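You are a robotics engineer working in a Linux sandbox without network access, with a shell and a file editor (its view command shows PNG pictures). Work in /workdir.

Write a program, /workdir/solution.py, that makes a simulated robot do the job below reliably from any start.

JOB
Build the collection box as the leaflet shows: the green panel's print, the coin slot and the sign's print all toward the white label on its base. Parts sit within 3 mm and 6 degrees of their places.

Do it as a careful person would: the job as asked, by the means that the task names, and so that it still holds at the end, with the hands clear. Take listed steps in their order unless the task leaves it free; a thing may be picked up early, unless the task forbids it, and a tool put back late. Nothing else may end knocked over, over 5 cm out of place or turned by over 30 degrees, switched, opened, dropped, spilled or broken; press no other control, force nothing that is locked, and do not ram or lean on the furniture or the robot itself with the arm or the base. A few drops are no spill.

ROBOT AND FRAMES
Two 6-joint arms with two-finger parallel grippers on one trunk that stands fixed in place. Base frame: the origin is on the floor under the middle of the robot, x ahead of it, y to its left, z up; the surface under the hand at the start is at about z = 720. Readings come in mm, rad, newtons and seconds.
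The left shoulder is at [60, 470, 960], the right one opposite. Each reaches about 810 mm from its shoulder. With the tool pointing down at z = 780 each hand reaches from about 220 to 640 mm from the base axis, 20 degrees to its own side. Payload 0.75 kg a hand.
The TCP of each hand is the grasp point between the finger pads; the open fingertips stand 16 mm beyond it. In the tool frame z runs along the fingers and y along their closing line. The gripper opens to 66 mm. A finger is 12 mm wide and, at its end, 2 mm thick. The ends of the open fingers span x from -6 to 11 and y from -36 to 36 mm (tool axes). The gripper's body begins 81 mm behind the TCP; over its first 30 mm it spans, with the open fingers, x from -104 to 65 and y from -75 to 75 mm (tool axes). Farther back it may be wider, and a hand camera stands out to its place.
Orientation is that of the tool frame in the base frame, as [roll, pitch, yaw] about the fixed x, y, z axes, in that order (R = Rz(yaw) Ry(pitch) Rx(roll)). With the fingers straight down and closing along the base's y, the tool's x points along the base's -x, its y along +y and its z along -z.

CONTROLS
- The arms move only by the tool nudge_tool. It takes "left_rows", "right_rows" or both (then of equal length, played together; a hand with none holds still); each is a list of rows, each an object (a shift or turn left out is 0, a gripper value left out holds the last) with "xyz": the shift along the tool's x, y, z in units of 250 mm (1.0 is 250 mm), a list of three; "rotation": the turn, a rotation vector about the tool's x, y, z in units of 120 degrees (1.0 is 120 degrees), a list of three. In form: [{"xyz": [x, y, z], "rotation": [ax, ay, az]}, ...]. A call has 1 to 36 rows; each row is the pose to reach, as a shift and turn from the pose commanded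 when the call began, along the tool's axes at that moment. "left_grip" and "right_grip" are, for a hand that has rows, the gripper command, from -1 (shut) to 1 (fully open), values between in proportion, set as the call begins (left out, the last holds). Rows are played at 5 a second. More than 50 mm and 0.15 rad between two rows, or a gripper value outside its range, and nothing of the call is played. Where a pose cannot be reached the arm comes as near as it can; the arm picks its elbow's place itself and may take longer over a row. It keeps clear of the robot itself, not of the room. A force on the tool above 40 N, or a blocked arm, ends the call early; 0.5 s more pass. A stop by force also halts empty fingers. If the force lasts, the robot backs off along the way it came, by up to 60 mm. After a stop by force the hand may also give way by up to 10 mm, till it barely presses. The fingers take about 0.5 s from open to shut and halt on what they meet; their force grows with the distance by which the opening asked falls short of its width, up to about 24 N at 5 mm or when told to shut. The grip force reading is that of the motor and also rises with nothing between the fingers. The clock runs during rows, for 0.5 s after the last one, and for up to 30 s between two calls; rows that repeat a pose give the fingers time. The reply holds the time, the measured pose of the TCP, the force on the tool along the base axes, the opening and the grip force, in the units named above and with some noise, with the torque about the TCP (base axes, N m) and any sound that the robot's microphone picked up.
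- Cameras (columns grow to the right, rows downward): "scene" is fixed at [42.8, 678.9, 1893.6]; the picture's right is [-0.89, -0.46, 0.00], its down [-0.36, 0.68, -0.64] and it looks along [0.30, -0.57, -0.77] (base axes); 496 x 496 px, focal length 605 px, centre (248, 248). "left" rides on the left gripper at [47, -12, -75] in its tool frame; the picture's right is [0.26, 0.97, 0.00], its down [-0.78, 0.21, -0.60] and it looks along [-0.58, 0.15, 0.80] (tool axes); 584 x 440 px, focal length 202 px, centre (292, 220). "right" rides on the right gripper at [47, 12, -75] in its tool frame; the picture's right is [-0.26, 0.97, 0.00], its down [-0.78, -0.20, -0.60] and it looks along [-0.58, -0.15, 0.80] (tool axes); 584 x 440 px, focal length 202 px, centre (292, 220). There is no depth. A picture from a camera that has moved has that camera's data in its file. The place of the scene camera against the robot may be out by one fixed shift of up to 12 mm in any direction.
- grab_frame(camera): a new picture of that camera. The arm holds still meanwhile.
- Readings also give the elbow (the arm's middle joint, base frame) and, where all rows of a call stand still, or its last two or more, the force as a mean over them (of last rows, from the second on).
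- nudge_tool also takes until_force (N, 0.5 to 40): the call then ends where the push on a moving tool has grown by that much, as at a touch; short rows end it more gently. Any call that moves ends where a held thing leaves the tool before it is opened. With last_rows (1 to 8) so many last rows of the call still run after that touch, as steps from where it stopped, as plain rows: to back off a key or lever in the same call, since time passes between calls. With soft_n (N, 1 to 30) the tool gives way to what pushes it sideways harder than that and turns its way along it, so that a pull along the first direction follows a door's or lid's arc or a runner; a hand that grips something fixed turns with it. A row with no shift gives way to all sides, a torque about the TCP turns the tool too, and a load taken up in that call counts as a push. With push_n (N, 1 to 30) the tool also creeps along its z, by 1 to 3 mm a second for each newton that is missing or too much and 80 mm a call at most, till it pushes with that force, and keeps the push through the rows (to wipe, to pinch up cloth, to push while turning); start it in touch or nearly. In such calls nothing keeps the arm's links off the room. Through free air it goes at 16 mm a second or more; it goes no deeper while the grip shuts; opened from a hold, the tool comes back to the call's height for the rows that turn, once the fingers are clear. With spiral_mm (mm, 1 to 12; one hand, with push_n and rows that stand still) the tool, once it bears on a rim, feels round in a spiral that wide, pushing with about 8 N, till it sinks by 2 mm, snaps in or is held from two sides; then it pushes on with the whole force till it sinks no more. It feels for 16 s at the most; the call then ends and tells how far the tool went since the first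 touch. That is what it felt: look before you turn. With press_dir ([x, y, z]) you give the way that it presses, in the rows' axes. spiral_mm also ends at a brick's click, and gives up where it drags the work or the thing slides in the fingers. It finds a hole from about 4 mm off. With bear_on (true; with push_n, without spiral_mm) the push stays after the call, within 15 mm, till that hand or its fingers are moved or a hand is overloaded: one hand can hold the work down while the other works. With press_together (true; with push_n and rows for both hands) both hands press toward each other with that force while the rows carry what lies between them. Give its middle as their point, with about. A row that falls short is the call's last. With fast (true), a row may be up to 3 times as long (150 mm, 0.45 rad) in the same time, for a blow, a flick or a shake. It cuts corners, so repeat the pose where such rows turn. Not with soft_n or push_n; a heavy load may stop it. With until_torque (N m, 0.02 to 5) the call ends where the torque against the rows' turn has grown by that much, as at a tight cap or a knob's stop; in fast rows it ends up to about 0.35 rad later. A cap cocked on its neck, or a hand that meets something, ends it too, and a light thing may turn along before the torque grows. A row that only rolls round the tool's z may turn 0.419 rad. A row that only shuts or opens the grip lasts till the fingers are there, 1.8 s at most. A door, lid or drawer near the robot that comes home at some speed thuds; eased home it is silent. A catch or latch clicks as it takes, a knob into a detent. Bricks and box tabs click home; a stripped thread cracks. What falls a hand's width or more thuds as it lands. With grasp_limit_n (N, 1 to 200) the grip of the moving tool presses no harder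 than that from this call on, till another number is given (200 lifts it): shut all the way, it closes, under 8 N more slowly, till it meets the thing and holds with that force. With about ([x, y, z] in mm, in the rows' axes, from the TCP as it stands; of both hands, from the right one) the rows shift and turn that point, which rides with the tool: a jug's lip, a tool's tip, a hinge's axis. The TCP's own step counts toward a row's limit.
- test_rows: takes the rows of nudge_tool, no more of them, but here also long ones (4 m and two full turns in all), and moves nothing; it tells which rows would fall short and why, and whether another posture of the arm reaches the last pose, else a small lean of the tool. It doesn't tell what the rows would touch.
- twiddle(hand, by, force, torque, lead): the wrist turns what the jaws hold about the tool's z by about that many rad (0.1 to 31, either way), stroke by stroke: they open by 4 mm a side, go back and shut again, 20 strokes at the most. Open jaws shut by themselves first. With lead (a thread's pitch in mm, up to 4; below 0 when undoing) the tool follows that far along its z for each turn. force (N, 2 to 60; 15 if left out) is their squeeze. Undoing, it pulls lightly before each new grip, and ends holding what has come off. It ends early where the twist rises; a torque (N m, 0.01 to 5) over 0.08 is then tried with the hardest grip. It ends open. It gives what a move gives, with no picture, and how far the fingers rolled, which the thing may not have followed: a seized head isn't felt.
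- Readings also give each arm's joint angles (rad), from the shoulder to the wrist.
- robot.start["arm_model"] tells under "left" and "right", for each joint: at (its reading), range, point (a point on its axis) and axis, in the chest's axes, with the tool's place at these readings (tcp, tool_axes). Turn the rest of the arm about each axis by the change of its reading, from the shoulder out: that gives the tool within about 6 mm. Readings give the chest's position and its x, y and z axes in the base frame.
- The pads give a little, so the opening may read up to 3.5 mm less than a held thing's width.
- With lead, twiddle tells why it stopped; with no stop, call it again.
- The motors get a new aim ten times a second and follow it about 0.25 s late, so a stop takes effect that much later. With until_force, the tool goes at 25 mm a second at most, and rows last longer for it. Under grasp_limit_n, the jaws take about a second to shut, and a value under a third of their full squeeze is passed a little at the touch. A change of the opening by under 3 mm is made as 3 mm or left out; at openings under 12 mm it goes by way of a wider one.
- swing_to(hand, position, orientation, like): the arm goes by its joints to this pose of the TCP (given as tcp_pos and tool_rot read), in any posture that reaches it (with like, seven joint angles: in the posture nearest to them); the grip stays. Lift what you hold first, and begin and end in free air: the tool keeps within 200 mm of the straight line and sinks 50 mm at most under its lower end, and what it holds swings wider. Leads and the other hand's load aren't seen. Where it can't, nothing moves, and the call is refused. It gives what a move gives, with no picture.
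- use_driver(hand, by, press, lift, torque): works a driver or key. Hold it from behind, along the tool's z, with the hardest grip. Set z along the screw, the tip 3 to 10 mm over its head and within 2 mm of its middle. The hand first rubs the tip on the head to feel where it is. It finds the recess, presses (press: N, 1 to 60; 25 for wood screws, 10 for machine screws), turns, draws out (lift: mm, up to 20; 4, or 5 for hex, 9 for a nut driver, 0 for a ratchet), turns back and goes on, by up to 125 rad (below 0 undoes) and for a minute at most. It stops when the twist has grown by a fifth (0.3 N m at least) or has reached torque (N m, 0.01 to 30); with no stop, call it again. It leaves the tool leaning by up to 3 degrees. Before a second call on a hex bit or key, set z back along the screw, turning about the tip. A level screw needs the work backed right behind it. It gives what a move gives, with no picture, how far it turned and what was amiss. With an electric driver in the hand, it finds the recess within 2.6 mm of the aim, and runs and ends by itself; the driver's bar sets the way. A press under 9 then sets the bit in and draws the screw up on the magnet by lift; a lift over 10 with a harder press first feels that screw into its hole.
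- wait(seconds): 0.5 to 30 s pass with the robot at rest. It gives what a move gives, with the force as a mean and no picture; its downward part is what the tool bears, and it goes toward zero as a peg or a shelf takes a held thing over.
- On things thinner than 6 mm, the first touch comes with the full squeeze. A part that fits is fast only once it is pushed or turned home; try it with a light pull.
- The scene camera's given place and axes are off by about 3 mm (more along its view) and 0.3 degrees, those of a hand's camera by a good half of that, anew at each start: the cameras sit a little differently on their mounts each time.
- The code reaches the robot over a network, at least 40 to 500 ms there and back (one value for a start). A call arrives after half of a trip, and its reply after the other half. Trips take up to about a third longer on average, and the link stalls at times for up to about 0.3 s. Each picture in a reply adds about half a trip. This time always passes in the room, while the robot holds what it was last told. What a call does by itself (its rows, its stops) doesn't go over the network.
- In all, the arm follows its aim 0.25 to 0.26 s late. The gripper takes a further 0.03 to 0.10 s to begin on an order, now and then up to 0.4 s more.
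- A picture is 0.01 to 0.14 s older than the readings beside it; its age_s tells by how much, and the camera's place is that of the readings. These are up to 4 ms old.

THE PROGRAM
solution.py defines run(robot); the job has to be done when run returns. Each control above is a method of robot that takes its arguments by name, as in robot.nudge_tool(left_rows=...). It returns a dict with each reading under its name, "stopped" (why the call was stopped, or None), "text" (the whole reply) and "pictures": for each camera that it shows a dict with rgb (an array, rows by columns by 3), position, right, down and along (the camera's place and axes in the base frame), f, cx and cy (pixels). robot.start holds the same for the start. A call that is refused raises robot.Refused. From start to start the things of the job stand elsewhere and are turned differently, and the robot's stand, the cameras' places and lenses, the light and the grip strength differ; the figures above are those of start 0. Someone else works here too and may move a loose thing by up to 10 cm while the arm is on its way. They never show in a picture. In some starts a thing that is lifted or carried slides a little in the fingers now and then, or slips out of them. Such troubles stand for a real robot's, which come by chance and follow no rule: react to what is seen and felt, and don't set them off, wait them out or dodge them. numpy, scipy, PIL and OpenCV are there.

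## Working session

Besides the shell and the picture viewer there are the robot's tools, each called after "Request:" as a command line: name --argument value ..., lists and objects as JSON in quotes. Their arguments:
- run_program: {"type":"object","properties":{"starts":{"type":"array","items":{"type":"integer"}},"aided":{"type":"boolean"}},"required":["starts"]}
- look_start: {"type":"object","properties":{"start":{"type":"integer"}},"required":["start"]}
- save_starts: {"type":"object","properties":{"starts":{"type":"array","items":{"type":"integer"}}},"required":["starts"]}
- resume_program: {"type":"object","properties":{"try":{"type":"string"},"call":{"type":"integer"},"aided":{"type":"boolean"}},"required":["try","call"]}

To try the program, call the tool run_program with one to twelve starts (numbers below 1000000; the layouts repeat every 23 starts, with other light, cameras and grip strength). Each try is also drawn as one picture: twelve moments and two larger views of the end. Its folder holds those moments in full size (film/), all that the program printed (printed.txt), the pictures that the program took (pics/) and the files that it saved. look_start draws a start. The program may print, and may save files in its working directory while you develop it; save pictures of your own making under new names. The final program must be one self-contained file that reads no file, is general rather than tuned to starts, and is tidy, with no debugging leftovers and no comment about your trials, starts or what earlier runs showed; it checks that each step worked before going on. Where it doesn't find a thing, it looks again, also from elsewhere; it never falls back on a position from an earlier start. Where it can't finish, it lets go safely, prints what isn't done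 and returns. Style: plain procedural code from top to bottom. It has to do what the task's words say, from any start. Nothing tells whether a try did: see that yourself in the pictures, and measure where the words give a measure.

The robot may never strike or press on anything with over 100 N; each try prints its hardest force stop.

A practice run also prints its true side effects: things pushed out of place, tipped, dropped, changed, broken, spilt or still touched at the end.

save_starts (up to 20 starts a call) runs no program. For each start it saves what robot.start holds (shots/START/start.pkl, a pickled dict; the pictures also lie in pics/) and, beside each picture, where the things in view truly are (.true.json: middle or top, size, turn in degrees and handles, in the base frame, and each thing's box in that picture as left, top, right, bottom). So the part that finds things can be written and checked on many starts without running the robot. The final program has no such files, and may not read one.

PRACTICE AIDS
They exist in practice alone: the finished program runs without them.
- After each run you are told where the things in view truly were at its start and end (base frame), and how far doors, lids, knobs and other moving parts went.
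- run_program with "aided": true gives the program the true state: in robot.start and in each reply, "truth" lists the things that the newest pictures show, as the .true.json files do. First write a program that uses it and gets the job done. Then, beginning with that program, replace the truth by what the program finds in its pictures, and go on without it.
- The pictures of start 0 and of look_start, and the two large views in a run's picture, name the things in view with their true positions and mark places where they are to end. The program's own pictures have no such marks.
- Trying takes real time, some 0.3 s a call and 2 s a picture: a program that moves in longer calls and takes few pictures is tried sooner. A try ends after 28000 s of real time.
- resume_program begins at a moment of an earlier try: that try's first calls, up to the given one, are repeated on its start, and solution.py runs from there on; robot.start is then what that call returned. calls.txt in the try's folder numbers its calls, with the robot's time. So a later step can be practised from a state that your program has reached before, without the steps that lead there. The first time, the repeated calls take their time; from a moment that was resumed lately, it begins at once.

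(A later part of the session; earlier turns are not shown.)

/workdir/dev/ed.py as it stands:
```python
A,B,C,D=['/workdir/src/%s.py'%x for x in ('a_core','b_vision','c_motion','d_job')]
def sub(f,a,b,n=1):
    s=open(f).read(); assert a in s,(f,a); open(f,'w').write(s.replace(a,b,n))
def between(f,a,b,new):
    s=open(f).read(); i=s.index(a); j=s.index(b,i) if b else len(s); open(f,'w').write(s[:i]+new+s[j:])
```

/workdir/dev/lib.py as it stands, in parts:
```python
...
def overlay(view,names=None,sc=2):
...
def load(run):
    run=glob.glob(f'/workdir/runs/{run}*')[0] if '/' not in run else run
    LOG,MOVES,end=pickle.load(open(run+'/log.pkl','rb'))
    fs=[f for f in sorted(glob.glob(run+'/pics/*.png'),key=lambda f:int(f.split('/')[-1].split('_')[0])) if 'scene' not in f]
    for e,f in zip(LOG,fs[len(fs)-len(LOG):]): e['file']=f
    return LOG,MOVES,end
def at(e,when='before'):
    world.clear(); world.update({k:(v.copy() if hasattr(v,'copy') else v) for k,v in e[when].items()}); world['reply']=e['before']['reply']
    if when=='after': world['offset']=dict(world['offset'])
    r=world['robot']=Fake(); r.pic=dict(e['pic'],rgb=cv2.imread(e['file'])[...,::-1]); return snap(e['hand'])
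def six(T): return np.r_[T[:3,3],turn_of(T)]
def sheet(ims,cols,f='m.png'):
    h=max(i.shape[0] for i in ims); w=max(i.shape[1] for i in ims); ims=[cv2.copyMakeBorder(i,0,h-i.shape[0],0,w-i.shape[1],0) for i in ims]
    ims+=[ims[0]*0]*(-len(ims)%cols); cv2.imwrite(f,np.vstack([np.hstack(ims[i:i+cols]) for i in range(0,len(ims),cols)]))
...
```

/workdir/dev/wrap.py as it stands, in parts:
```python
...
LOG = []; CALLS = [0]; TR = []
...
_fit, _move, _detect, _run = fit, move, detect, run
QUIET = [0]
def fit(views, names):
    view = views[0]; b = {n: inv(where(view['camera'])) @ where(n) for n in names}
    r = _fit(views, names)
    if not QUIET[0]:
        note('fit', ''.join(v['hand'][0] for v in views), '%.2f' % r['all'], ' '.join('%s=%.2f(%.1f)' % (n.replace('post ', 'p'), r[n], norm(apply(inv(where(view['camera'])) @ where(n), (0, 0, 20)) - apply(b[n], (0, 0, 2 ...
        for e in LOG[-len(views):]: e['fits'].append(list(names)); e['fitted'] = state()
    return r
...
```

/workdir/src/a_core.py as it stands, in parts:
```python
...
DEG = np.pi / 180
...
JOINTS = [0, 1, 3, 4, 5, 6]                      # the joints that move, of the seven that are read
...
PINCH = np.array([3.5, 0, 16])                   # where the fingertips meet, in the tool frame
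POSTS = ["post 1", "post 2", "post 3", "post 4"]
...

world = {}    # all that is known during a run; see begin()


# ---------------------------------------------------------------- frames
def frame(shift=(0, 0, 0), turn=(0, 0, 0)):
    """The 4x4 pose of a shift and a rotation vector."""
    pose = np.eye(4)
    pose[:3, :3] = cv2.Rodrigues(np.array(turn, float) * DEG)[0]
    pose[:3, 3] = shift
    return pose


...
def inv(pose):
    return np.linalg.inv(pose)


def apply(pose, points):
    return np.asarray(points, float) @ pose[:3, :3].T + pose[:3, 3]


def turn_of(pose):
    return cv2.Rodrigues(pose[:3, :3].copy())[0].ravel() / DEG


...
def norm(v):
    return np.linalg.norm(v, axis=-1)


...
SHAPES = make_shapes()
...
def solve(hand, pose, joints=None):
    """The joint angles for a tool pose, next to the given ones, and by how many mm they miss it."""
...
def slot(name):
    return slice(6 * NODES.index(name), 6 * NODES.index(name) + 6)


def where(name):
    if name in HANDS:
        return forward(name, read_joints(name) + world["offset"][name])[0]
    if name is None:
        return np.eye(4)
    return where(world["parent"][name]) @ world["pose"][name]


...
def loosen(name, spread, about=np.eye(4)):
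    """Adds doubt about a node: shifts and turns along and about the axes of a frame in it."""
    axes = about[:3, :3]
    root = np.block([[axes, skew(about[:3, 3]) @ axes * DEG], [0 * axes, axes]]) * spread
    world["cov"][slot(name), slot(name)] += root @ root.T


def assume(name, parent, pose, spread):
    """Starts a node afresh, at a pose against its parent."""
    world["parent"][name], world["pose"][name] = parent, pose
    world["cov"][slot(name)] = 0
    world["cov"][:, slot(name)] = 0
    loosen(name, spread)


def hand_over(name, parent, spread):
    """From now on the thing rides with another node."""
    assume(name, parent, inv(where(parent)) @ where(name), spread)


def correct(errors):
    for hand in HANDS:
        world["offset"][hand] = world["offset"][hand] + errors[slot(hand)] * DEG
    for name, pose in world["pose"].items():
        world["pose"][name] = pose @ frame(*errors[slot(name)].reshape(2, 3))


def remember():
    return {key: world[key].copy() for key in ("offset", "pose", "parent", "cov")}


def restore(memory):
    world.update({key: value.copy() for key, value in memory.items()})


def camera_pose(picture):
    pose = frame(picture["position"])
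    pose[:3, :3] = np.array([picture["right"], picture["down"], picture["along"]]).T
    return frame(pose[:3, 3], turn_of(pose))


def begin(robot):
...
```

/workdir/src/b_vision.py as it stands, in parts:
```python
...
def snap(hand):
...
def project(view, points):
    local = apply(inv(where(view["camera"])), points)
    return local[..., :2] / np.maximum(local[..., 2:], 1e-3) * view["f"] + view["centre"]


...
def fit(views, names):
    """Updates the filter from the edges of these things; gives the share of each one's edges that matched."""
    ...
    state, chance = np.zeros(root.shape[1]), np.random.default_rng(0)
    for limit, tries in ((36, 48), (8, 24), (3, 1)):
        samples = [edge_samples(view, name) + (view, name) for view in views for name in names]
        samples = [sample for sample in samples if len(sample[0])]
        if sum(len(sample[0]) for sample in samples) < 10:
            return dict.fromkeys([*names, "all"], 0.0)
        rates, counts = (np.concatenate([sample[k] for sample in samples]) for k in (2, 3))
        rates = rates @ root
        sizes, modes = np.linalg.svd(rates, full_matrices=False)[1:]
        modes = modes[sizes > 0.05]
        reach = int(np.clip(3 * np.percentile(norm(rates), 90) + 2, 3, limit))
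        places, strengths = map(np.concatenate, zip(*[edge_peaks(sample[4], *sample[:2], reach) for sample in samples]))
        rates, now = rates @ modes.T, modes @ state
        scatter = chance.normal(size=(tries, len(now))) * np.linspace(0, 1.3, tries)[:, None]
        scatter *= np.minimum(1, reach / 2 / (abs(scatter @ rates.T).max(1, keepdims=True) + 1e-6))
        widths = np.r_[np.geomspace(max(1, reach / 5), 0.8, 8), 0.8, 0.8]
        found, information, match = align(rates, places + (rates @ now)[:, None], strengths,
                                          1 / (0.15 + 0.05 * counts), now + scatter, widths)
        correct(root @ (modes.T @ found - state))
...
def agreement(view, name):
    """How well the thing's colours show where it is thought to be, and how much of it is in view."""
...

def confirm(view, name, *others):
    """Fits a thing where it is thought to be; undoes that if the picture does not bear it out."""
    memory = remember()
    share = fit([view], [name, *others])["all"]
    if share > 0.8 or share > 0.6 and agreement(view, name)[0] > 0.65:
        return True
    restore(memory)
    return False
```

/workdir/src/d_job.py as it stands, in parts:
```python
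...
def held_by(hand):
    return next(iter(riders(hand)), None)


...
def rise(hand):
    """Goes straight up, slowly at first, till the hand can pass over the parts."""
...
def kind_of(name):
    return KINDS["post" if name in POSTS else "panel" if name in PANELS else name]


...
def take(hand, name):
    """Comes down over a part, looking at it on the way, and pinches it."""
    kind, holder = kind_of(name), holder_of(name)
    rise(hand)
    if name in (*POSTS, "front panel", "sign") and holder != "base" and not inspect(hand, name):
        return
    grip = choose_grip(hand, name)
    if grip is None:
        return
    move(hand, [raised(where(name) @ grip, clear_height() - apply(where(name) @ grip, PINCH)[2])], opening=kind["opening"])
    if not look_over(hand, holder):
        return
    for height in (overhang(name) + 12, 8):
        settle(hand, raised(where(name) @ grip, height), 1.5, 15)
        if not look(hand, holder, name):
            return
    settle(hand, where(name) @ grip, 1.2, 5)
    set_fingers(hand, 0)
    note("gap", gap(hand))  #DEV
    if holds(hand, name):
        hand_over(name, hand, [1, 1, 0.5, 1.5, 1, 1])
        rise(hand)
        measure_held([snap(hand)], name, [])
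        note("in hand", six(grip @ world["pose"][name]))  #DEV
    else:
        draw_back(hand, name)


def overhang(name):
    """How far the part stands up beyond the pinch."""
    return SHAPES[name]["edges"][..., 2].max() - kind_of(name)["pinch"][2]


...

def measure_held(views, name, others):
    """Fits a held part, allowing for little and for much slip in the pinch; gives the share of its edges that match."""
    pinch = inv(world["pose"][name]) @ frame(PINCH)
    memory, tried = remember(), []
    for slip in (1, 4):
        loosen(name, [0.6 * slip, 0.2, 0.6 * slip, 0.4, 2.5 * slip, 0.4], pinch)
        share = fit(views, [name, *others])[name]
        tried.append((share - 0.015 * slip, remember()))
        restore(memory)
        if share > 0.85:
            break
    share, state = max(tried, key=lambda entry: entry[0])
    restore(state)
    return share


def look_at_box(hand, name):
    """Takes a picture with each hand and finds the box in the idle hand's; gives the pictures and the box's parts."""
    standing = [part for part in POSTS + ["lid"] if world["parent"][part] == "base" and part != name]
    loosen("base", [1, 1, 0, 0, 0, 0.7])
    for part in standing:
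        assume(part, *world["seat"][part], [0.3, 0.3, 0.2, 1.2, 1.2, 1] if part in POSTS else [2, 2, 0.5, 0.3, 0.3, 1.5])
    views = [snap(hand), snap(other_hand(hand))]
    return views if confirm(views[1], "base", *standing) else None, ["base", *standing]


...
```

View /workdir/dev/m.png

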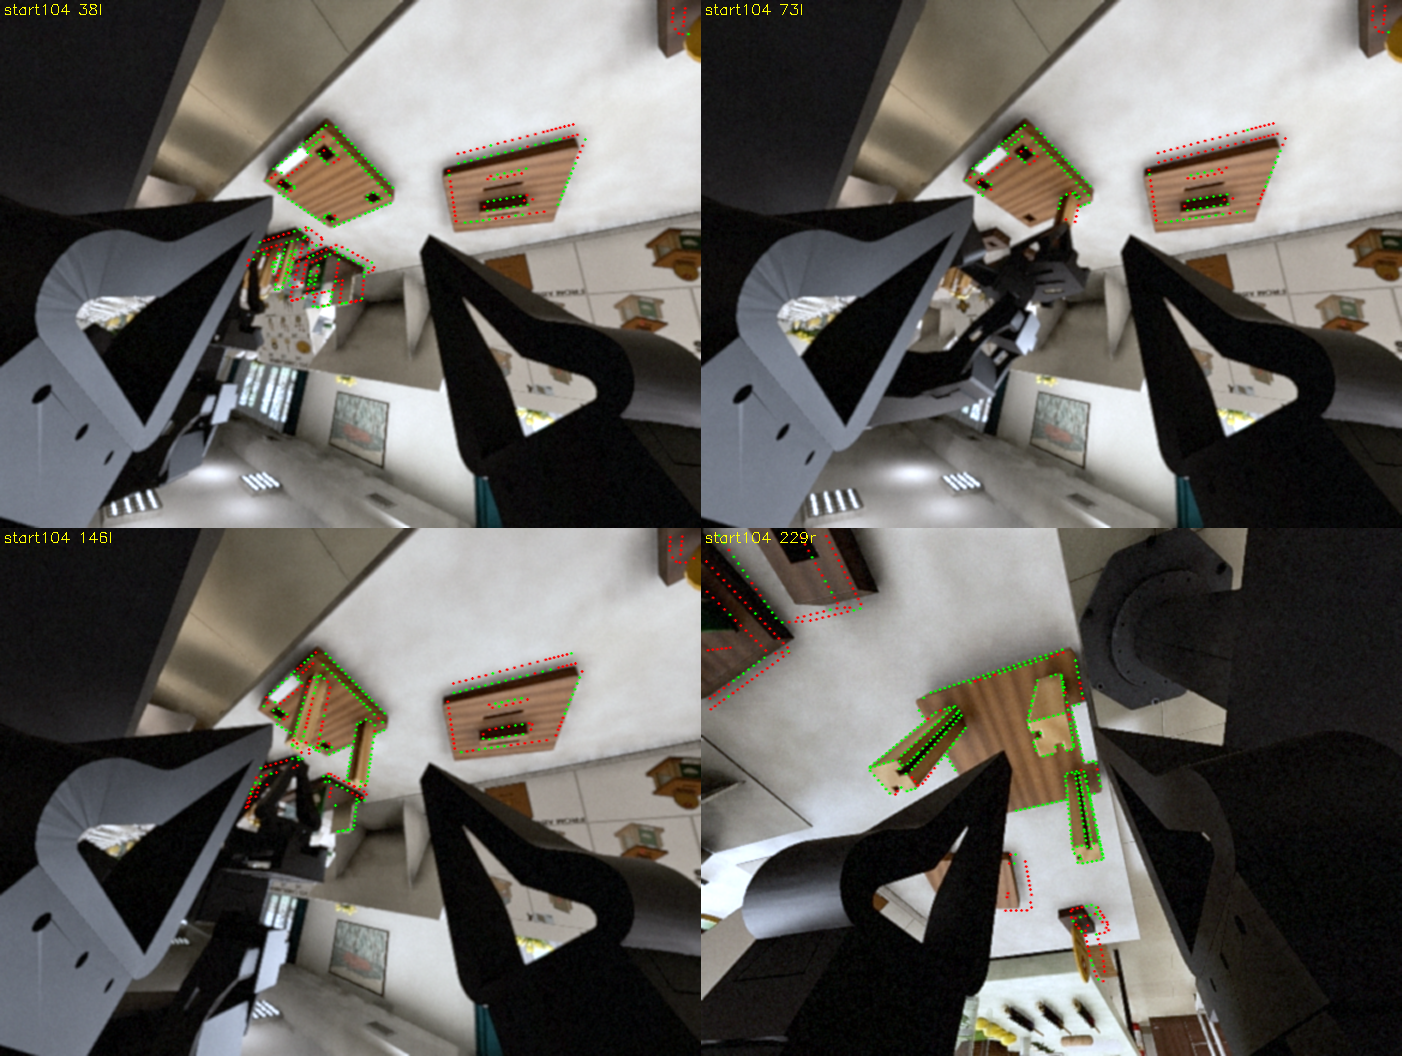

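```bash
cd /workdir/dev; cat > t24.py <<'E'
# wide refit of the camera against the box
from lib import *
import sys
ims=[]; rng=np.random.default_rng(0)
for a in sys.argv[1:]:
    run,c=a.split(':'); LOG=load(run)[0]
    e=min(LOG,key=lambda e:abs(e['call']-int(c))); v=at(e,'fitted'); h=e['hand']
    names=['base']+[p for p in POSTS if world['parent'][p]=='base']
    mem=remember(); tried=[]; rel=lambda: inv(where('base'))@where(v['camera']); r0=rel()
    px=project(v,apply(where('base'),[(0,0,60)]))[0].astype(int); crop=lambda im: im[max(0,px[1]-80)*3:(px[1]+80)*3,max(0,px[0]-80)*3:(px[0]+80)*3]
    ims.append(crop(overlay(v,names,3))); s0=fit([v],names)['all']; restore(mem)
    for k in range(30):
        loosen('base',[3,3,3,1.5,1.5,1.5])
        world['pose']['base']=world['pose']['base']@frame(rng.normal(size=3)*2,rng.normal(size=3)*1.0)
        s=fit([v],names)['all']; s=fit([v],names)['all']
        tried.append((s,six(where('base'))-six(mem['pose']['base']),remember())); restore(mem)
    tried.sort(key=lambda t:-t[0]); print(a,'%.2f'%s0,*[('%.2f'%t[0],t[1].round(1).tolist()) for t in tried[:2]+tried[10:11]]); restore(tried[0][2]); ims.append(crop(overlay(v,names,3)))
sheet(ims,4)
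E
python3 t24.py 017_start104:38 017_start104:146 017_start104:230 017_start104:264
```

```text
017_start104:38 0.84 ('0.88', [-4.3, 2.7, 2.1, 2.2, -1.8, 1.8]) ('0.88', [-4.4, 3.0, 2.4, 2.2, -1.5, 1.7]) ('0.84', [-0.1, -0.2, 0.2, -0.3, -0.0, -0.2])
017_start104:146 0.72 ('0.85', [-3.1, 3.4, 2.9, 2.1, -1.0, 2.0]) ('0.85', [-3.4, 4.6, 4.1, 2.6, -0.7, 1.8]) ('0.83', [-3.5, 4.6, 4.3, 2.4, -0.7, 1.9])
017_start104:230 0.72 ('0.84', [-4.2, 5.9, 4.7, 2.2, -0.7, 2.7]) ('0.84', [-4.1, 5.8, 4.5, 2.2, -0.7, 2.7]) ('0.83', [-4.2, 5.8, 4.8, 2.1, -0.7, 2.7])
017_start104:264 0.67 ('0.77', [-4.7, 5.5, 4.4, 2.0, -0.5, 2.4]) ('0.75', [-4.4, 5.2, 3.8, 2.0, -0.5, 2.5]) ('0.68', [1.0, -0.8, -1.7, 0.3, 0.3, 0.0])
```

View /workdir/dev/m.png

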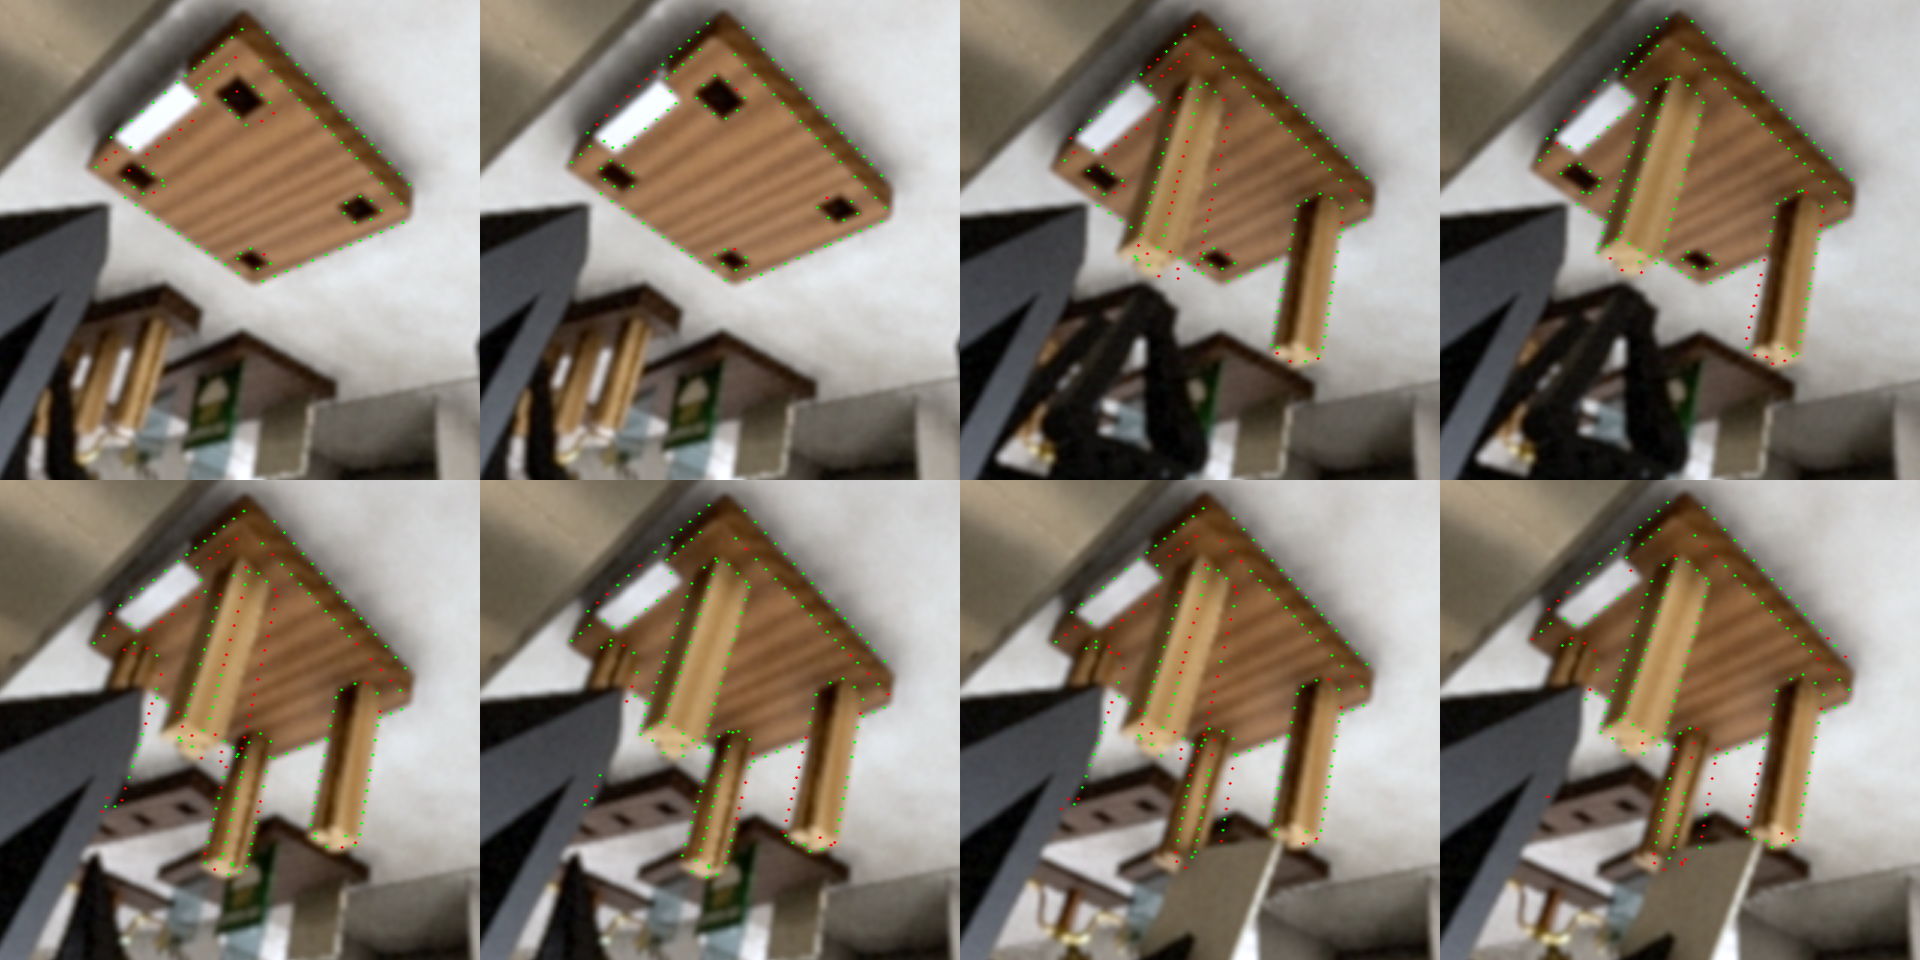

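```bash
cd /workdir/dev; cat > t25.py <<'E'
# how the joint offsets wander along a run
from lib import *
import sys
for run in sys.argv[1:]:
    LOG=load(run)[0]; print(run)
    last=None
    for e in LOG:
        if 'fitted' not in e or e['hand']!='right': continue
        q=np.array(e['before']['reply']['right_joint angles'])[JOINTS]
        if last is not None and norm(q-last)>0.6:
            s=slot('right'); d=(e['fitted']['offset']['right']-e['before']['offset']['right'])/DEG; C=e['before']['cov'][s,s]
            print(e['call'],e['fits'][0][0][:8].ljust(8),'dq %.1f'%norm(q-last),(e['fitted']['offset']['right']/DEG).round(1),'chi %.1f'%(d@np.linalg.solve(C,d)),np.sqrt(np.diag(C)).round(1))
        last=q
E
python3 t25.py 017_start114 017_start122
```

```text
017_start114
10 base     dq 2.8 [ 0.7  0.7 -0.  -3.1 -0.3 -0.1] chi 0.8 [0.7 0.9 0.9 0.4 0.5 0.9]
25 base     dq 0.6 [ 0.5  0.5  0.5 -2.8 -0.3 -0. ] chi 0.9 [0.5 0.4 0.6 0.3 0.4 0.7]
30 post blo dq 3.7 [ 0.4  0.1  0.3 -2.8 -0.2 -0.4] chi 1.2 [0.5 0.5 0.6 0.4 0.5 0.8]
34 post blo dq 3.0 [ 0.4  0.1  0.4 -2.8 -0.  -0.3] chi 0.2 [0.5 0.5 0.6 0.4 0.5 0.8]
50 post 1   dq 4.2 [ 0.3  0.4  0.  -2.8  0.  -1.1] chi 1.1 [0.6 0.5 0.6 0.4 0.5 0.8]
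75 post blo dq 4.2 [ 0.4  0.6 -0.1 -2.8  0.1 -1.1] chi 0.1 [0.4 0.4 0.6 0.4 0.4 0.5]
93 post 2   dq 4.3 [ 0.3  0.4  0.  -2.7  0.2 -1.2] chi 0.9 [0.5 0.5 0.6 0.4 0.5 0.7]
118 post blo dq 4.1 [ 0.6  0.6 -0.3 -2.8  0.2 -0.8] chi 0.1 [0.4 0.4 0.5 0.4 0.4 0.5]
122 post blo dq 3.1 [ 0.5  0.5 -0.3 -2.7  0.1 -0.8] chi 0.4 [0.5 0.4 0.5 0.4 0.4 0.6]
136 post 3   dq 4.2 [ 0.4  0.6 -0.2 -2.8  0.3 -1. ] chi 0.3 [0.6 0.4 0.6 0.4 0.5 0.7]
156 post blo dq 1.3 [ 0.2  0.9 -0.6 -2.5  0.4 -1.2] chi 0.1 [0.3 0.3 0.4 0.3 0.3 0.5]
173 post 4   dq 2.2 [ 0.6  0.6 -0.1 -2.7  0.2 -1.1] chi 1.7 [0.4 0.4 0.5 0.3 0.4 0.5]
194 panel bl dq 1.4 [ 0.5  0.2 -0.1 -2.6  0.  -1.4] chi 3.5 [0.3 0.3 0.3 0.2 0.3 0.4]
206 back pan dq 1.3 [ 0.5  0.5 -0.3 -2.6  0.2 -1. ] chi 1.9 [0.4 0.3 0.4 0.3 0.3 0.5]
231 panel bl dq 3.8 [ 0.6  0.6 -0.3 -2.7  0.2 -0.9] chi 0.2 [0.4 0.4 0.4 0.4 0.4 0.5]
243 first pa dq 1.2 [ 0.5  0.4 -0.1 -2.6  0.1 -1.1] chi 1.6 [0.4 0.3 0.4 0.3 0.3 0.5]
268 panel bl dq 3.8 [ 0.5  0.4 -0.4 -2.7  0.2 -1.1] chi 0.5 [0.4 0.4 0.5 0.4 0.4 0.4]
281 second p dq 1.3 [ 0.4  0.5 -0.1 -2.4 -0.1 -1.4] chi 1.9 [0.4 0.3 0.5 0.3 0.3 0.5]
307 panel bl dq 0.7 [ 0.5  0.3 -0.2 -2.4 -0.  -1.2] chi 3.3 [0.2 0.2 0.3 0.2 0.2 0.4]
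310 panel bl dq 1.5 [ 0.5  0.4 -0.1 -2.5  0.  -1.1] chi 0.3 [0.3 0.3 0.4 0.3 0.3 0.4]
323 front pa dq 1.0 [ 0.6  0.4  0.1 -2.6  0.1 -1.2] chi 0.7 [0.4 0.3 0.4 0.3 0.3 0.5]
352 base     dq 3.1 [ 0.8  0.4  0.2 -3.   0.1 -0.8] chi 0.5 [0.3 0.3 0.4 0.3 0.3 0.4]
017_start122
13 base     dq 2.6 [ 0.1  0.2 -0.5 -0.1 -0.7 -0.3] chi 0.0 [0.5 0.6 0.8 0.4 0.5 0.5]
31 base     dq 0.8 [ 0.   0.3 -0.7  0.3 -0.7 -0.4] chi 0.1 [0.4 0.4 0.7 0.3 0.4 0.6]
35 post blo dq 1.0 [-0.   0.2 -0.6  0.2 -0.7 -0.5] chi 0.0 [0.4 0.4 0.6 0.3 0.4 0.6]
52 post 1   dq 1.3 [-0.1  0.2 -0.7  0.1 -0.8 -0.8] chi 1.7 [0.4 0.4 0.6 0.3 0.4 0.6]
98 post blo dq 1.5 [ 0.1  0.2 -0.6  0.2 -0.7 -0.9] chi 0.1 [0.3 0.3 0.5 0.3 0.3 0.5]
114 post 2   dq 1.2 [-0.1 -0.2 -0.3  0.5 -0.7 -0.9] chi 2.1 [0.4 0.3 0.5 0.3 0.4 0.5]
135 post blo dq 1.4 [ 0.3  0.2 -0.5  0.1 -0.5 -0.7] chi 0.5 [0.3 0.3 0.4 0.3 0.3 0.5]
153 post 3   dq 1.2 [ 0.2  0.1 -0.6  0.1 -0.5 -0.8] chi 2.3 [0.4 0.3 0.4 0.3 0.3 0.5]
178 post blo dq 2.3 [ 0.1  0.4 -0.7  0.4 -0.3 -0.9] chi 0.3 [0.4 0.3 0.4 0.3 0.3 0.5]
182 post blo dq 3.1 [ 0.1  0.5 -0.7  0.3 -0.3 -0.9] chi 0.5 [0.4 0.4 0.5 0.4 0.4 0.6]
198 post 4   dq 1.6 [ 0.4  0.1 -0.5  0.  -0.4 -0.5] chi 1.6 [0.5 0.4 0.5 0.3 0.4 0.6]
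244 panel bl dq 2.8 [ 0.5  0.2 -0.5  0.3 -0.6 -0.3] chi 1.1 [0.4 0.3 0.4 0.3 0.3 0.5]
261 back pan dq 1.6 [ 0.2  0.2 -0.6  0.4 -0.5 -0.6] chi 1.9 [0.4 0.3 0.4 0.3 0.4 0.5]
289 panel bl dq 3.6 [ 0.4  0.3 -0.5  0.4 -0.7 -0.8] chi 0.3 [0.4 0.4 0.4 0.4 0.4 0.5]
302 first pa dq 1.1 [ 0.3  0.1 -0.7  0.4 -0.7 -1. ] chi 2.8 [0.4 0.3 0.4 0.3 0.4 0.5]
330 panel bl dq 3.8 [ 0.4  0.1 -0.3  0.3 -0.8 -0.6] chi 0.2 [0.4 0.4 0.4 0.4 0.4 0.4]
349 second p dq 1.5 [ 0.2  0.3 -0.4  0.6 -0.9 -0.7] chi 0.8 [0.4 0.3 0.5 0.3 0.4 0.5]
376 panel bl dq 1.7 [ 0.2  0.3 -0.5  0.5 -0.8 -0.7] chi 0.5 [0.3 0.3 0.4 0.3 0.3 0.4]
389 front pa dq 1.1 [ 0.5  0.3 -0.3  0.3 -0.9 -0.6] chi 0.7 [0.4 0.3 0.4 0.3 0.3 0.5]
418 base     dq 1.8 [ 0.6  0.  -0.1  0.3 -1.  -0.7] chi 0.3 [0.3 0.3 0.4 0.3 0.3 0.4]
```

```bash
cd /workdir/dev; cp -r ../src src_ctx4; cat > e.py <<'E'
from ed import *
sub(B,'''def fit(views, names):
    """Updates the filter from the edges of these things; gives the share of each one's edges that matched."""
    values, vectors = np.linalg.eigh(world["cov"])
    root = vectors[:, values > 1e-9] * np.sqrt(values[values > 1e-9])
    state, chance = np.zeros(root.shape[1]), np.random.default_rng(0)
''','''def fit(views, names, jolt=0):
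    """Updates the filter from the edges of these things; gives the share of each one's edges that matched.

    The search starts from the present estimate, or by jolt times its doubt away from it.
    """
    values, vectors = np.linalg.eigh(world["cov"])
    root = vectors[:, values > 1e-9] * np.sqrt(values[values > 1e-9])
    state = jolt * chance.normal(size=root.shape[1])
    correct(root @ state)
''')
sub(B,'''        sizes, modes = np.linalg.svd(rates, full_matrices=False)[1:]
        modes = modes[sizes > 0.05]
''','''        sizes, modes = np.linalg.eigh(rates.T @ rates)
        modes = modes.T[sizes > min(0.0025, sizes[-1] / 2)]
''')
sub(A,'''world = {}    # all that is known during a run; see begin()
''','''world = {}    # all that is known during a run; see begin()
chance = np.random.default_rng(0)
''')
sub('/workdir/dev/wrap.py','''def fit(views, names):''','''def fit(views, names, *a):''')
sub('/workdir/dev/wrap.py','''r = _fit(views, names)''','''r = _fit(views, names, *a)''')
E
python3 e.py; cat > t26.py <<'E'
# which kind of restart finds the better fit of the box
from lib import *
import sys
for a in sys.argv[1:]:
    run,c=a.split(':'); LOG=load(run)[0]
    e=min(LOG,key=lambda e:abs(e['call']-int(c))); v=at(e); h=e['hand']
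    names=['base']+[p for p in POSTS if world['parent'][p]=='base']
    mem=remember(); print(a,h,'%.2f'%fit([v],names)['all']); restore(mem)
    for doubt,jolt in ((0,1),(.5,0),(.5,.5),(1,0),(1,.3),(1,.6),(2,0),(2,.2)):
        r=[]; t=time.time()
        for k in range(10):
            loosen(h,np.ones(6)*doubt); r.append(fit([v],names,jolt)['all']); restore(mem)
        print('  ',doubt,jolt,np.sort(r)[::-1],'%.2fs'%((time.time()-t)/10))
E
OMP_NUM_THREADS=1 python3 t26.py 017_start104:38 017_start104:146 017_start104:230 017_start104:264
```

```text
017_start104:38 left 0.84
   0 1 [0.87 0.85 0.84 0.84 0.84 0.84 0.83 0.66 0.59 0.46] 0.03s
   0.5 0 [0.91 0.91 0.91 0.84 0.84 0.84 0.84 0.84 0.84 0.83] 0.03s
   0.5 0.5 [0.91 0.91 0.88 0.88 0.85 0.83 0.83 0.83 0.83 0.66] 0.03s
   1 0 [0.89 0.89 0.89 0.89 0.89 0.88 0.83 0.83 0.83 0.83] 0.03s
   1 0.3 [0.9  0.89 0.89 0.89 0.89 0.89 0.84 0.84 0.82 0.82] 0.03s
   1 0.6 [0.89 0.85 0.85 0.85 0.84 0.84 0.84 0.82 0.82 0.64] 0.03s
   2 0 [0.89 0.89 0.89 0.89 0.89 0.89 0.89 0.89 0.89 0.85] 0.03s
   2 0.2 [0.89 0.89 0.89 0.89 0.89 0.89 0.89 0.88 0.75 0.66] 0.03s
017_start104:146 left 0.73
   0 1 [0.73 0.73 0.72 0.72 0.72 0.72 0.72 0.71 0.71 0.7 ] 0.07s
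   0.5 0 [0.72 0.71 0.71 0.71 0.71 0.71 0.71 0.71 0.7  0.7 ] 0.07s
   0.5 0.5 [0.74 0.72 0.72 0.72 0.71 0.71 0.71 0.7  0.7  0.7 ] 0.07s
   1 0 [0.85 0.85 0.84 0.84 0.84 0.83 0.81 0.73 0.71 0.7 ] 0.07s
   1 0.3 [0.85 0.85 0.84 0.84 0.73 0.72 0.72 0.72 0.71 0.71] 0.07s
   1 0.6 [0.85 0.85 0.85 0.84 0.84 0.84 0.84 0.71 0.71 0.7 ] 0.07s
   2 0 [0.86 0.85 0.85 0.85 0.85 0.85 0.85 0.85 0.85 0.84] 0.07s
   2 0.2 [0.86 0.86 0.86 0.85 0.85 0.85 0.85 0.85 0.83 0.83] 0.07s
017_start104:230 left 0.72
   0 1 [0.73 0.73 0.73 0.73 0.72 0.72 0.72 0.72 0.71 0.71] 0.09s
   0.5 0 [0.85 0.84 0.83 0.8  0.8  0.8  0.8  0.79 0.78 0.73] 0.10s
   0.5 0.5 [0.8  0.8  0.8  0.8  0.79 0.78 0.78 0.78 0.72 0.7 ] 0.10s
   1 0 [0.83 0.82 0.82 0.82 0.82 0.82 0.81 0.8  0.8  0.79] 0.10s
   1 0.3 [0.83 0.82 0.82 0.82 0.81 0.8  0.79 0.79 0.79 0.79] 0.10s
   1 0.6 [0.84 0.83 0.83 0.82 0.82 0.81 0.81 0.8  0.8  0.8 ] 0.10s
   2 0 [0.84 0.84 0.84 0.84 0.84 0.84 0.83 0.83 0.83 0.83] 0.11s
   2 0.2 [0.85 0.85 0.85 0.84 0.84 0.84 0.84 0.83 0.83 0.69] 0.10s
017_start104:264 left 0.69
   0 1 [0.69 0.69 0.67 0.67 0.67 0.66 0.66 0.66 0.65 0.64] 0.10s
   0.5 0 [0.84 0.83 0.83 0.82 0.82 0.78 0.78 0.78 0.78 0.78] 0.10s
   0.5 0.5 [0.84 0.84 0.83 0.83 0.81 0.8  0.8  0.78 0.76 0.66] 0.10s
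   1 0 [0.84 0.84 0.84 0.84 0.84 0.84 0.83 0.83 0.82 0.79] 0.11s
   1 0.3 [0.85 0.84 0.82 0.82 0.82 0.81 0.8  0.8  0.79 0.79] 0.11s
   1 0.6 [0.84 0.83 0.83 0.82 0.82 0.82 0.81 0.8  0.79 0.68] 0.11s
   2 0 [0.85 0.85 0.84 0.84 0.84 0.84 0.83 0.81 0.81 0.8 ] 0.11s
   2 0.2 [0.85 0.84 0.83 0.82 0.82 0.81 0.81 0.81 0.8  0.79] 0.11s
```

```bash
cd /workdir/dev; grep -n "jolt\|chance" ../src/*.py | head; cat > e.py <<'E'
from ed import *
sub(B,'''def fit(views, names, jolt=0):
    """Updates the filter from the edges of these things; gives the share of each one's edges that matched.

    The search starts from the present estimate, or by jolt times its doubt away from it.
    """
''','''def fit(views, names):
    """Updates the filter from the edges of these things; gives the share of each one's edges that matched."""
''')
sub(B,'''    state = jolt * chance.normal(size=root.shape[1])
    correct(root @ state)
''','''    state = np.zeros(root.shape[1])
''')
between(B,'def confirm(',None,'''def confirm(view, name, *others):
    """Fits a thing where it is thought to be; undoes that if the picture does not bear it out.

    After a poor fit the arm's errors are doubted, since edges may have locked on to their neighbours.
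    """
    memory, tried = remember(), []
    for doubt in (0, 0.7, 2):
        loosen(view["hand"], doubt * np.ones(6))
        share = fit([view], [name, *others])["all"]
        tried.append((share - 0.03 * doubt, remember()))
        restore(memory)
        if share > 0.88:
            break
    share = keep_best(tried)
    if share > 0.8 or share > 0.6 and agreement(view, name)[0] > 0.65:
        return True
    restore(memory)
    return False
''')
sub(A,'''def camera_pose(''','''def keep_best(tried):
    """Of (score, memory) pairs, restores the best and gives its score."""
    score, memory = max(tried, key=lambda entry: entry[0])
    restore(memory)
    return score


def camera_pose(''')
E
python3 e.py; cat > t27.py <<'E'
# how often a loosened arm gives a better confirm
from lib import *
import sys
for run in sys.argv[1:]:
    LOG=load(run)[0]; n=0; out=[]
    for i,e in enumerate(LOG):
        fs=[f for f in e['fits'] if f[0] in ('base','post block','panel block','sign block','lid') ]
        if not fs or (i+1<len(LOG) and LOG[i+1]['call']==e['call']+1 and LOG[i+1]['hand']!=e['hand']): continue
        v=at(e); names=fs[0]
        if world['parent'][names[0]] is not None: continue
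        mem=remember(); r=[]; n+=1
        for d in (0,.7,2):
            loosen(e['hand'],d*np.ones(6)); s=fit([v],names)['all']; r.append((s,inv(where(e['hand']))@where(names[-1]))); restore(mem)
            if s>.88: break
        k=int(np.argmax([s-.03*d for (s,_),d in zip(r,(0,.7,2))]))
        if k: out.append('%d%s %s %s d%.1f'%(e['call'],e['hand'][0],names[0][:6],'/'.join('%.2f'%s for s,_ in r),norm(apply(r[k][1],(0,0,30))-apply(r[0][1],(0,0,30)))))
    print(run,n,len(out),*out[:14],sep='\n   ')
E
export OMP_NUM_THREADS=1; (python3 t27.py 017_start101 017_start108 017_start114 > a.txt &  python3 t27.py 017_start117 017_start122 > b.txt; wait); cat a.txt b.txt
```

```text
../src/a_core.py:28:chance = np.random.default_rng(0)
../src/b_vision.py:146:def fit(views, names, jolt=0):
../src/b_vision.py:149:    The search starts from the present estimate, or by jolt times its doubt away from it.
../src/b_vision.py:153:    state = jolt * chance.normal(size=root.shape[1])
../src/b_vision.py:167:        scatter = chance.normal(size=(tries, len(now))) * np.linspace(0, 1.3, tries)[:, None]
017_start101
   80
   2
   202l base 0.62/0.91 d13.3
   205l base 0.58/0.60/0.94 d21.7
017_start108
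   64
   1
   236l base 0.87/0.90 d0.9
017_start114
   126
   5
   12r base 0.82/0.97 d1.1
   235r panel  0.80/0.92 d0.9
   313r panel  0.82/0.82/0.96 d1.4
   315r panel  0.73/0.78/0.90 d1.6
   402l sign b 0.63/0.87/0.86 d2.7
017_start117
   49
   2
   9r base 0.07/0.14/0.12 d10.7
   14r base 0.14/0.25/0.25 d24.6
017_start122
   140
   5
   250r panel  0.65/0.84/0.87 d3.3
   294r panel  0.78/0.93 d1.4
   335r panel  0.74/0.94 d0.7
   339r panel  0.82/0.82/0.92 d2.0
   381r panel  0.74/0.82/0.94 d1.8
```

```bash
cd /workdir/runs; for r in 017_start114 017_start122 017_start108 017_start104 017_start101 017_start117; do echo $r; python3 - $r <<'E'
import sys,re,collections
L=open(sys.argv[1]+'/trace.txt').read().split('\n'); d=collections.OrderedDict()
for l in L:
    w=l.split()
    if len(w)>5 and w[2]=='fit':
        m=re.findall(r'([a-z0-9 ]+)=([\d.]+)\(',' '.join(w[5:]))
        n=m[0][0].strip()
        if n in('base','pblock','panel block','sign block') : continue
        if len(w[3])==2 or len(m)==1: d.setdefault(n,collections.OrderedDict()).setdefault(w[0],[]).append(float(m[0][1]))
for n,v in d.items(): print('  ',n,' '.join('%d'%round(100*max(x)) for x in v.values()))
E
done
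```

```text
017_start114
   p1 81 87 85 87 85 78
   p2 88 94 95 93 92 95
   p3 90 89 89 87 87 83
   p4 90 84 82 77 67 90
   back panel 94 80 80 80 77 95 75
   first pane 94 89 92 93 89 90 94
   second pane 93 92 92 93 94 90 93
   front panel 93 82 79 82 85 81 82 91
   lid 94 97 96 95 93 92 93 95 94 94
   sign 91 88 91 92 91 91 85
017_start122
   p1 86 90 85 85 87 92 89 93 93 92
   p2 90 90 92 91 92 94
   p3 95 92 91 89 89 82
   p4 91 96 93 92 92 94 94 94 93 88
   back panel 95 79 79 78 84 92 75
   first pane 95 93 90 92 95 94 94
   second pane 92 93 93 96 90 92 93
   front panel 91 86 89 89 86 79 92
   lid 97 13 27 97 98 97 95 97 96 96 96 96 97
   sign 81 86 84 82 77 77 89
017_start108
   p1 49 58 59 57 58 61 61 57 59 58 59 56 57 63 57 63 68 63 61 65 64 65 64 67 57 67 61 60 66 71 68 62 61 62 66 64 65 68 63 64
017_start104
   p1 89 83 83 88 84 82 78 75 79 69
   p2 95 86 87 90 90 82
   p3 86 83 82 81 82 67
   p4 90 81 89 87 89 92 78
   back panel 92 81 80 79 80 80 76 76 73
017_start101
   p1 93 92 92 93 92 88
   p2 92 88 92 87 92 94 94
   p3 90 89 85 84 88 86
   p4 49 66 71 42 43 41 50 49 52 57 47 58 53 50 46
017_start117
   p1 86 92 92 89 88 83
   p2 54 52 57 54 54 53 50 53 50 54 55 58
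```

```bash
cd /workdir/dev; cat > e.py <<'E'
from ed import *
sub(D,'''        hand_over(name, hand, [1, 1, 0.5, 1.5, 1, 1])
        rise(hand)
        measure_held([snap(hand)], name, [])
''','''        # The fingers centre the part and turn it square to their faces.
        miss = inv(where(hand)) @ where(name) @ grip
        assume(name, hand, inv(grip), np.zeros(6))
        shift_in_pinch(name, [0.7, 0.15, 0.7, 1.2, 1, 0.4], (apply(miss, PINCH) - PINCH) * (1, 0, 1), turn_of(miss)[1])
        rise(hand)
        measure_held([snap(hand)], name, [])
''')
between(D,'def measure_held(','def look_at_box(','''def shift_in_pinch(name, spread, shift=0, swing=0):
    """Shifts a held part, swings it about the closing line, and adds doubt about it in the tool's axes."""
    world["pose"][name] = frame(PINCH + shift, (0, swing, 0)) @ frame(-PINCH) @ world["pose"][name]
    loosen(name, spread, inv(world["pose"][name]) @ frame(PINCH))


def seek_held(view, name):
    """Finds a part that has slid or swung far in the fingers."""
    memory, tried = remember(), []
    down = -where(view["hand"])[2, :3] * (1, 0, 1)
    for slide in np.arange(-8, overhang(name), 1.5):
        for swing in chance.normal(size=3) * (1, 6, 22):
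            shift_in_pinch(name, [2, 0.1, 1.5, 1.5, 3, 0.4], slide * down, swing)
            tried.append((fit([view], [name])[name], remember()))
            restore(memory)
    keep_best(tried)


def measure_held(views, name, others):
    """Fits a held part, allowing for more and more slip in the pinch; gives the share of its edges that match."""
    memory, tried = remember(), []
    for slip, enough, handicap in ((1, 0.85, 0), (4, 0.8, 0.04), (None, 0, 0.06)):
        if slip is None:
            seek_held(views[0], name)
        shift_in_pinch(name, (slip or 1) * np.array([0.6, 0.03, 0.6, 0.4, 2.5, 0.2]))
        share = fit(views, [name, *others])[name]
        tried.append((share - handicap, remember()))
        restore(memory)
        if max(entry[0] for entry in tried) > enough:
            break
    return keep_best(tried)


''')
E
python3 e.py; cat > t28.py <<'E'
# replays the held-part measurements of a run, carrying the in-hand pose along
from lib import *
import sys
def centre(name):
    pose=world['pose'][name]; n=pose[:3,np.argmax(abs(pose[1,:3]))]; n=n*np.sign(n[1])
    pose=frame(PINCH,np.cross(n,(0,1,0))/DEG)@frame(-PINCH)@pose
    pose[1,3]-=apply(pose,(0,3.8 if name=='lid' else 0,kind_of(name)['pinch'][2]))[1]
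    assume(name,world['parent'][name],pose,np.zeros(6)); shift_in_pinch(name,[0.7, 0.15, 0.7, 1.2, 1, 0.4])
ims=[]
for run in sys.argv[1:]:
    run,*rg=run.split(':'); lo,hi=map(int,rg) if rg else (0,9999)
    LOG=load(run)[0]; cur=None; print(run,end='')
    for i,e in enumerate(LOG):
        if not lo<=e['call']<=hi or e['hand'] not in [e['before']['parent'][n] for n in SHAPES]: continue
        b=LOG[i+1] if i+1<len(LOG) and LOG[i+1]['call']==e['call']+1 and LOG[i+1]['hand']!=e['hand'] else None
        side=b and at(b); own=at(e); name=held_by(e['hand'])
        if name!=cur or not b: centre(name); first=world['pose'][name]; cur=name; print('\n ',name,end=' ')
        else:
            assume(name,e['hand'],pose,np.zeros(6)); world['cov'][slot(name),slot(name)]=cov
            world['pose'][own['camera']]=mount
        st=[p for p in POSTS+['lid'] if world['parent'][p]=='base']; t=time.time()
        if b: confirm(side,'base',*st)
        s=measure_held([own,side] if b else [own],name,['base',*st] if b else [])
        pose,cov,mount=world['pose'][name],world['cov'][slot(name),slot(name)].copy(),world['pose'][own['camera']]
        d=pose@inv(first); print('%d:%.2f%s'%(e['call'],s,'*' if time.time()-t>2.5 else ''),str(np.r_[apply(d,PINCH)-PINCH,turn_of(d)].round(0).astype(int)[[0,2,3,4]].tolist()).replace(' ',''),end=' ')
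        ims.append(overlay(own,[name],1)[100:400,190:390])
    print()
sheet(ims[:40],10,'m%d.png'%len(sys.argv))
E
export OMP_NUM_THREADS=1; (python3 t28.py 017_start101:180:215 017_start108:0:115 017_start117:80:112 > a.txt &  python3 t28.py 017_start114 > b.txt; wait); cat a.txt b.txt
```

```text
017_start101
  post 4 183:0.86* [-2,31,-1,4] 186:0.93 [-1,30,0,4] 192:0.85* [-3,16,0,2] 198:0.53* [12,59,1,45] 201:0.43* [12,55,4,43] 208:0.54* [12,56,3,43] 213:0.56* [8,71,3,38] 
017_start108
  post 1 48:0.81 [0,0,-2,0] 52:0.84 [0,1,-1,0] 56:0.89 [0,1,0,0] 60:0.87 [0,1,0,0] 63:0.88 [0,1,0,1] 69:0.85 [0,1,-1,1] 72:0.84 [0,1,-1,1] 79:0.87 [0,1,-1,1] 82:0.85 [0,1,0,1] 88:0.81 [0,1,0,2] 92:0.84 [0,1,-1,2] 98:0.82 [0,1,-1,2] 102:0.77* [0,1,-1,2] 105:0.86 [0,2,0,2] 112:0.83 [0,1,-1,2] 115:0.84 [0,1,0,2] 
017_start117
  post 2 94:0.86* [0,10,0,0] 98:0.83 [0,10,0,-1] 102:0.84 [0,10,0,-1] 106:0.82 [0,10,0,-1] 110:0.82 [0,10,0,-1] 
017_start114
  post 1 46:0.84 [0,0,0,0] 50:0.87 [0,0,0,0] 54:0.86 [0,0,0,0] 61:0.86 [0,0,0,0] 64:0.85 [0,0,0,0] 
  post 2 89:0.90 [0,0,-1,0] 93:0.95 [0,0,-1,0] 99:0.95 [0,0,-1,0] 104:0.93 [0,0,-1,0] 107:0.93 [0,0,-1,0] 
  post 3 132:0.91 [0,0,-1,0] 136:0.89 [0,0,-1,0] 139:0.90 [0,0,-1,0] 143:0.89 [1,1,0,1] 146:0.87 [1,1,0,1] 
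  post 4 170:0.91 [-1,0,1,0] 173:0.83 [-1,0,1,0] 176:0.80 [-1,0,1,0] 181:0.74* [0,0,0,-1] 184:0.74* [0,0,0,-1] 
  back panel 203:0.95 [0,-1,0,0] 206:0.82* [1,6,-1,0] 209:0.82 [1,7,-1,-1] 214:0.88 [1,7,-1,0] 217:0.89 [1,7,-1,-1] 220:0.84 [0,10,-2,0] 
  first pane 240:0.92 [1,0,0,-1] 243:0.89 [1,0,0,0] 247:0.91 [1,1,0,0] 251:0.93 [0,2,0,-1] 254:0.90 [1,1,0,0] 257:0.90 [1,1,0,0] 
  second pane 278:0.90 [1,0,0,0] 281:0.91 [1,0,0,0] 285:0.91 [0,0,0,0] 291:0.91 [1,0,0,0] 294:0.95 [1,0,0,0] 297:0.89 [1,0,0,0] 
  front panel 320:0.94 [-1,0,0,0] 323:0.83 [-1,0,0,0] 326:0.81 [-2,0,0,0] 333:0.82 [-2,0,0,0] 336:0.82 [-1,-1,0,0] 339:0.81 [-1,-1,0,0] 342:0.80* [-1,-1,0,0] 
  lid 368:0.95 [0,0,0,0] 372:0.93 [0,0,0,0] 376:0.92 [0,0,0,0] 381:0.93 [0,0,0,0] 384:0.96 [0,0,0,0] 387:0.94 [0,0,0,0] 
  sign 409:0.88 [0,0,1,0] 412:0.89 [0,-1,0,0] 416:0.91 [-1,0,1,1] 423:0.90 [-1,0,1,2] 426:0.92 [-1,-1,1,3] 429:0.90 [-1,-1,1,5] 
```

```bash
cd /workdir/dev; cat > t29.py <<'E'
from lib import *
import sys
exec(open('t28.py').read().split('ims=[]')[0].split('import sys')[1])
run,c=sys.argv[1].split(':'); LOG=load(run)[0]; i=[k for k,e in enumerate(LOG) if e['call']==int(c)][0]
side=at(LOG[i+1]); own=at(LOG[i]); name=held_by(own['hand']); centre(name); st=[p for p in POSTS+['lid'] if world['parent'][p]=='base']; confirm(side,'base',*st)
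mem=remember(); ims=[]
for dz in map(float,sys.argv[2:]):
    shift_in_pinch(name,[.6,.03,.6,.4,2.5,.2],np.array([0,0,dz])); s=fit([own,side],[name,'base',*st]); d=world['pose'][name]@inv(mem['pose'][name]); print(dz,s[name],apply(d,PINCH)-PINCH,turn_of(d))
    px=project(side,apply(where(name),[(0,0,50)]))[0].astype(int)
    ims+= [overlay(own,[name],2)[160:880,380:780],overlay(side,[name],4)[max(0,px[1]-90)*4:(px[1]+90)*4,(px[0]-60)*4:(px[0]+60)*4]]; restore(mem)
sheet(ims,4)
E
python3 t29.py 017_start114:206 0 7
```

```text
0.0 0.7986111111111112 [ 0.22  0.03 -1.27] [-0.02  0.37  0.07]
7.0 0.8714285714285714 [ 0.51 -0.18  6.16] [-0.98 -0.66 -0.41]
```

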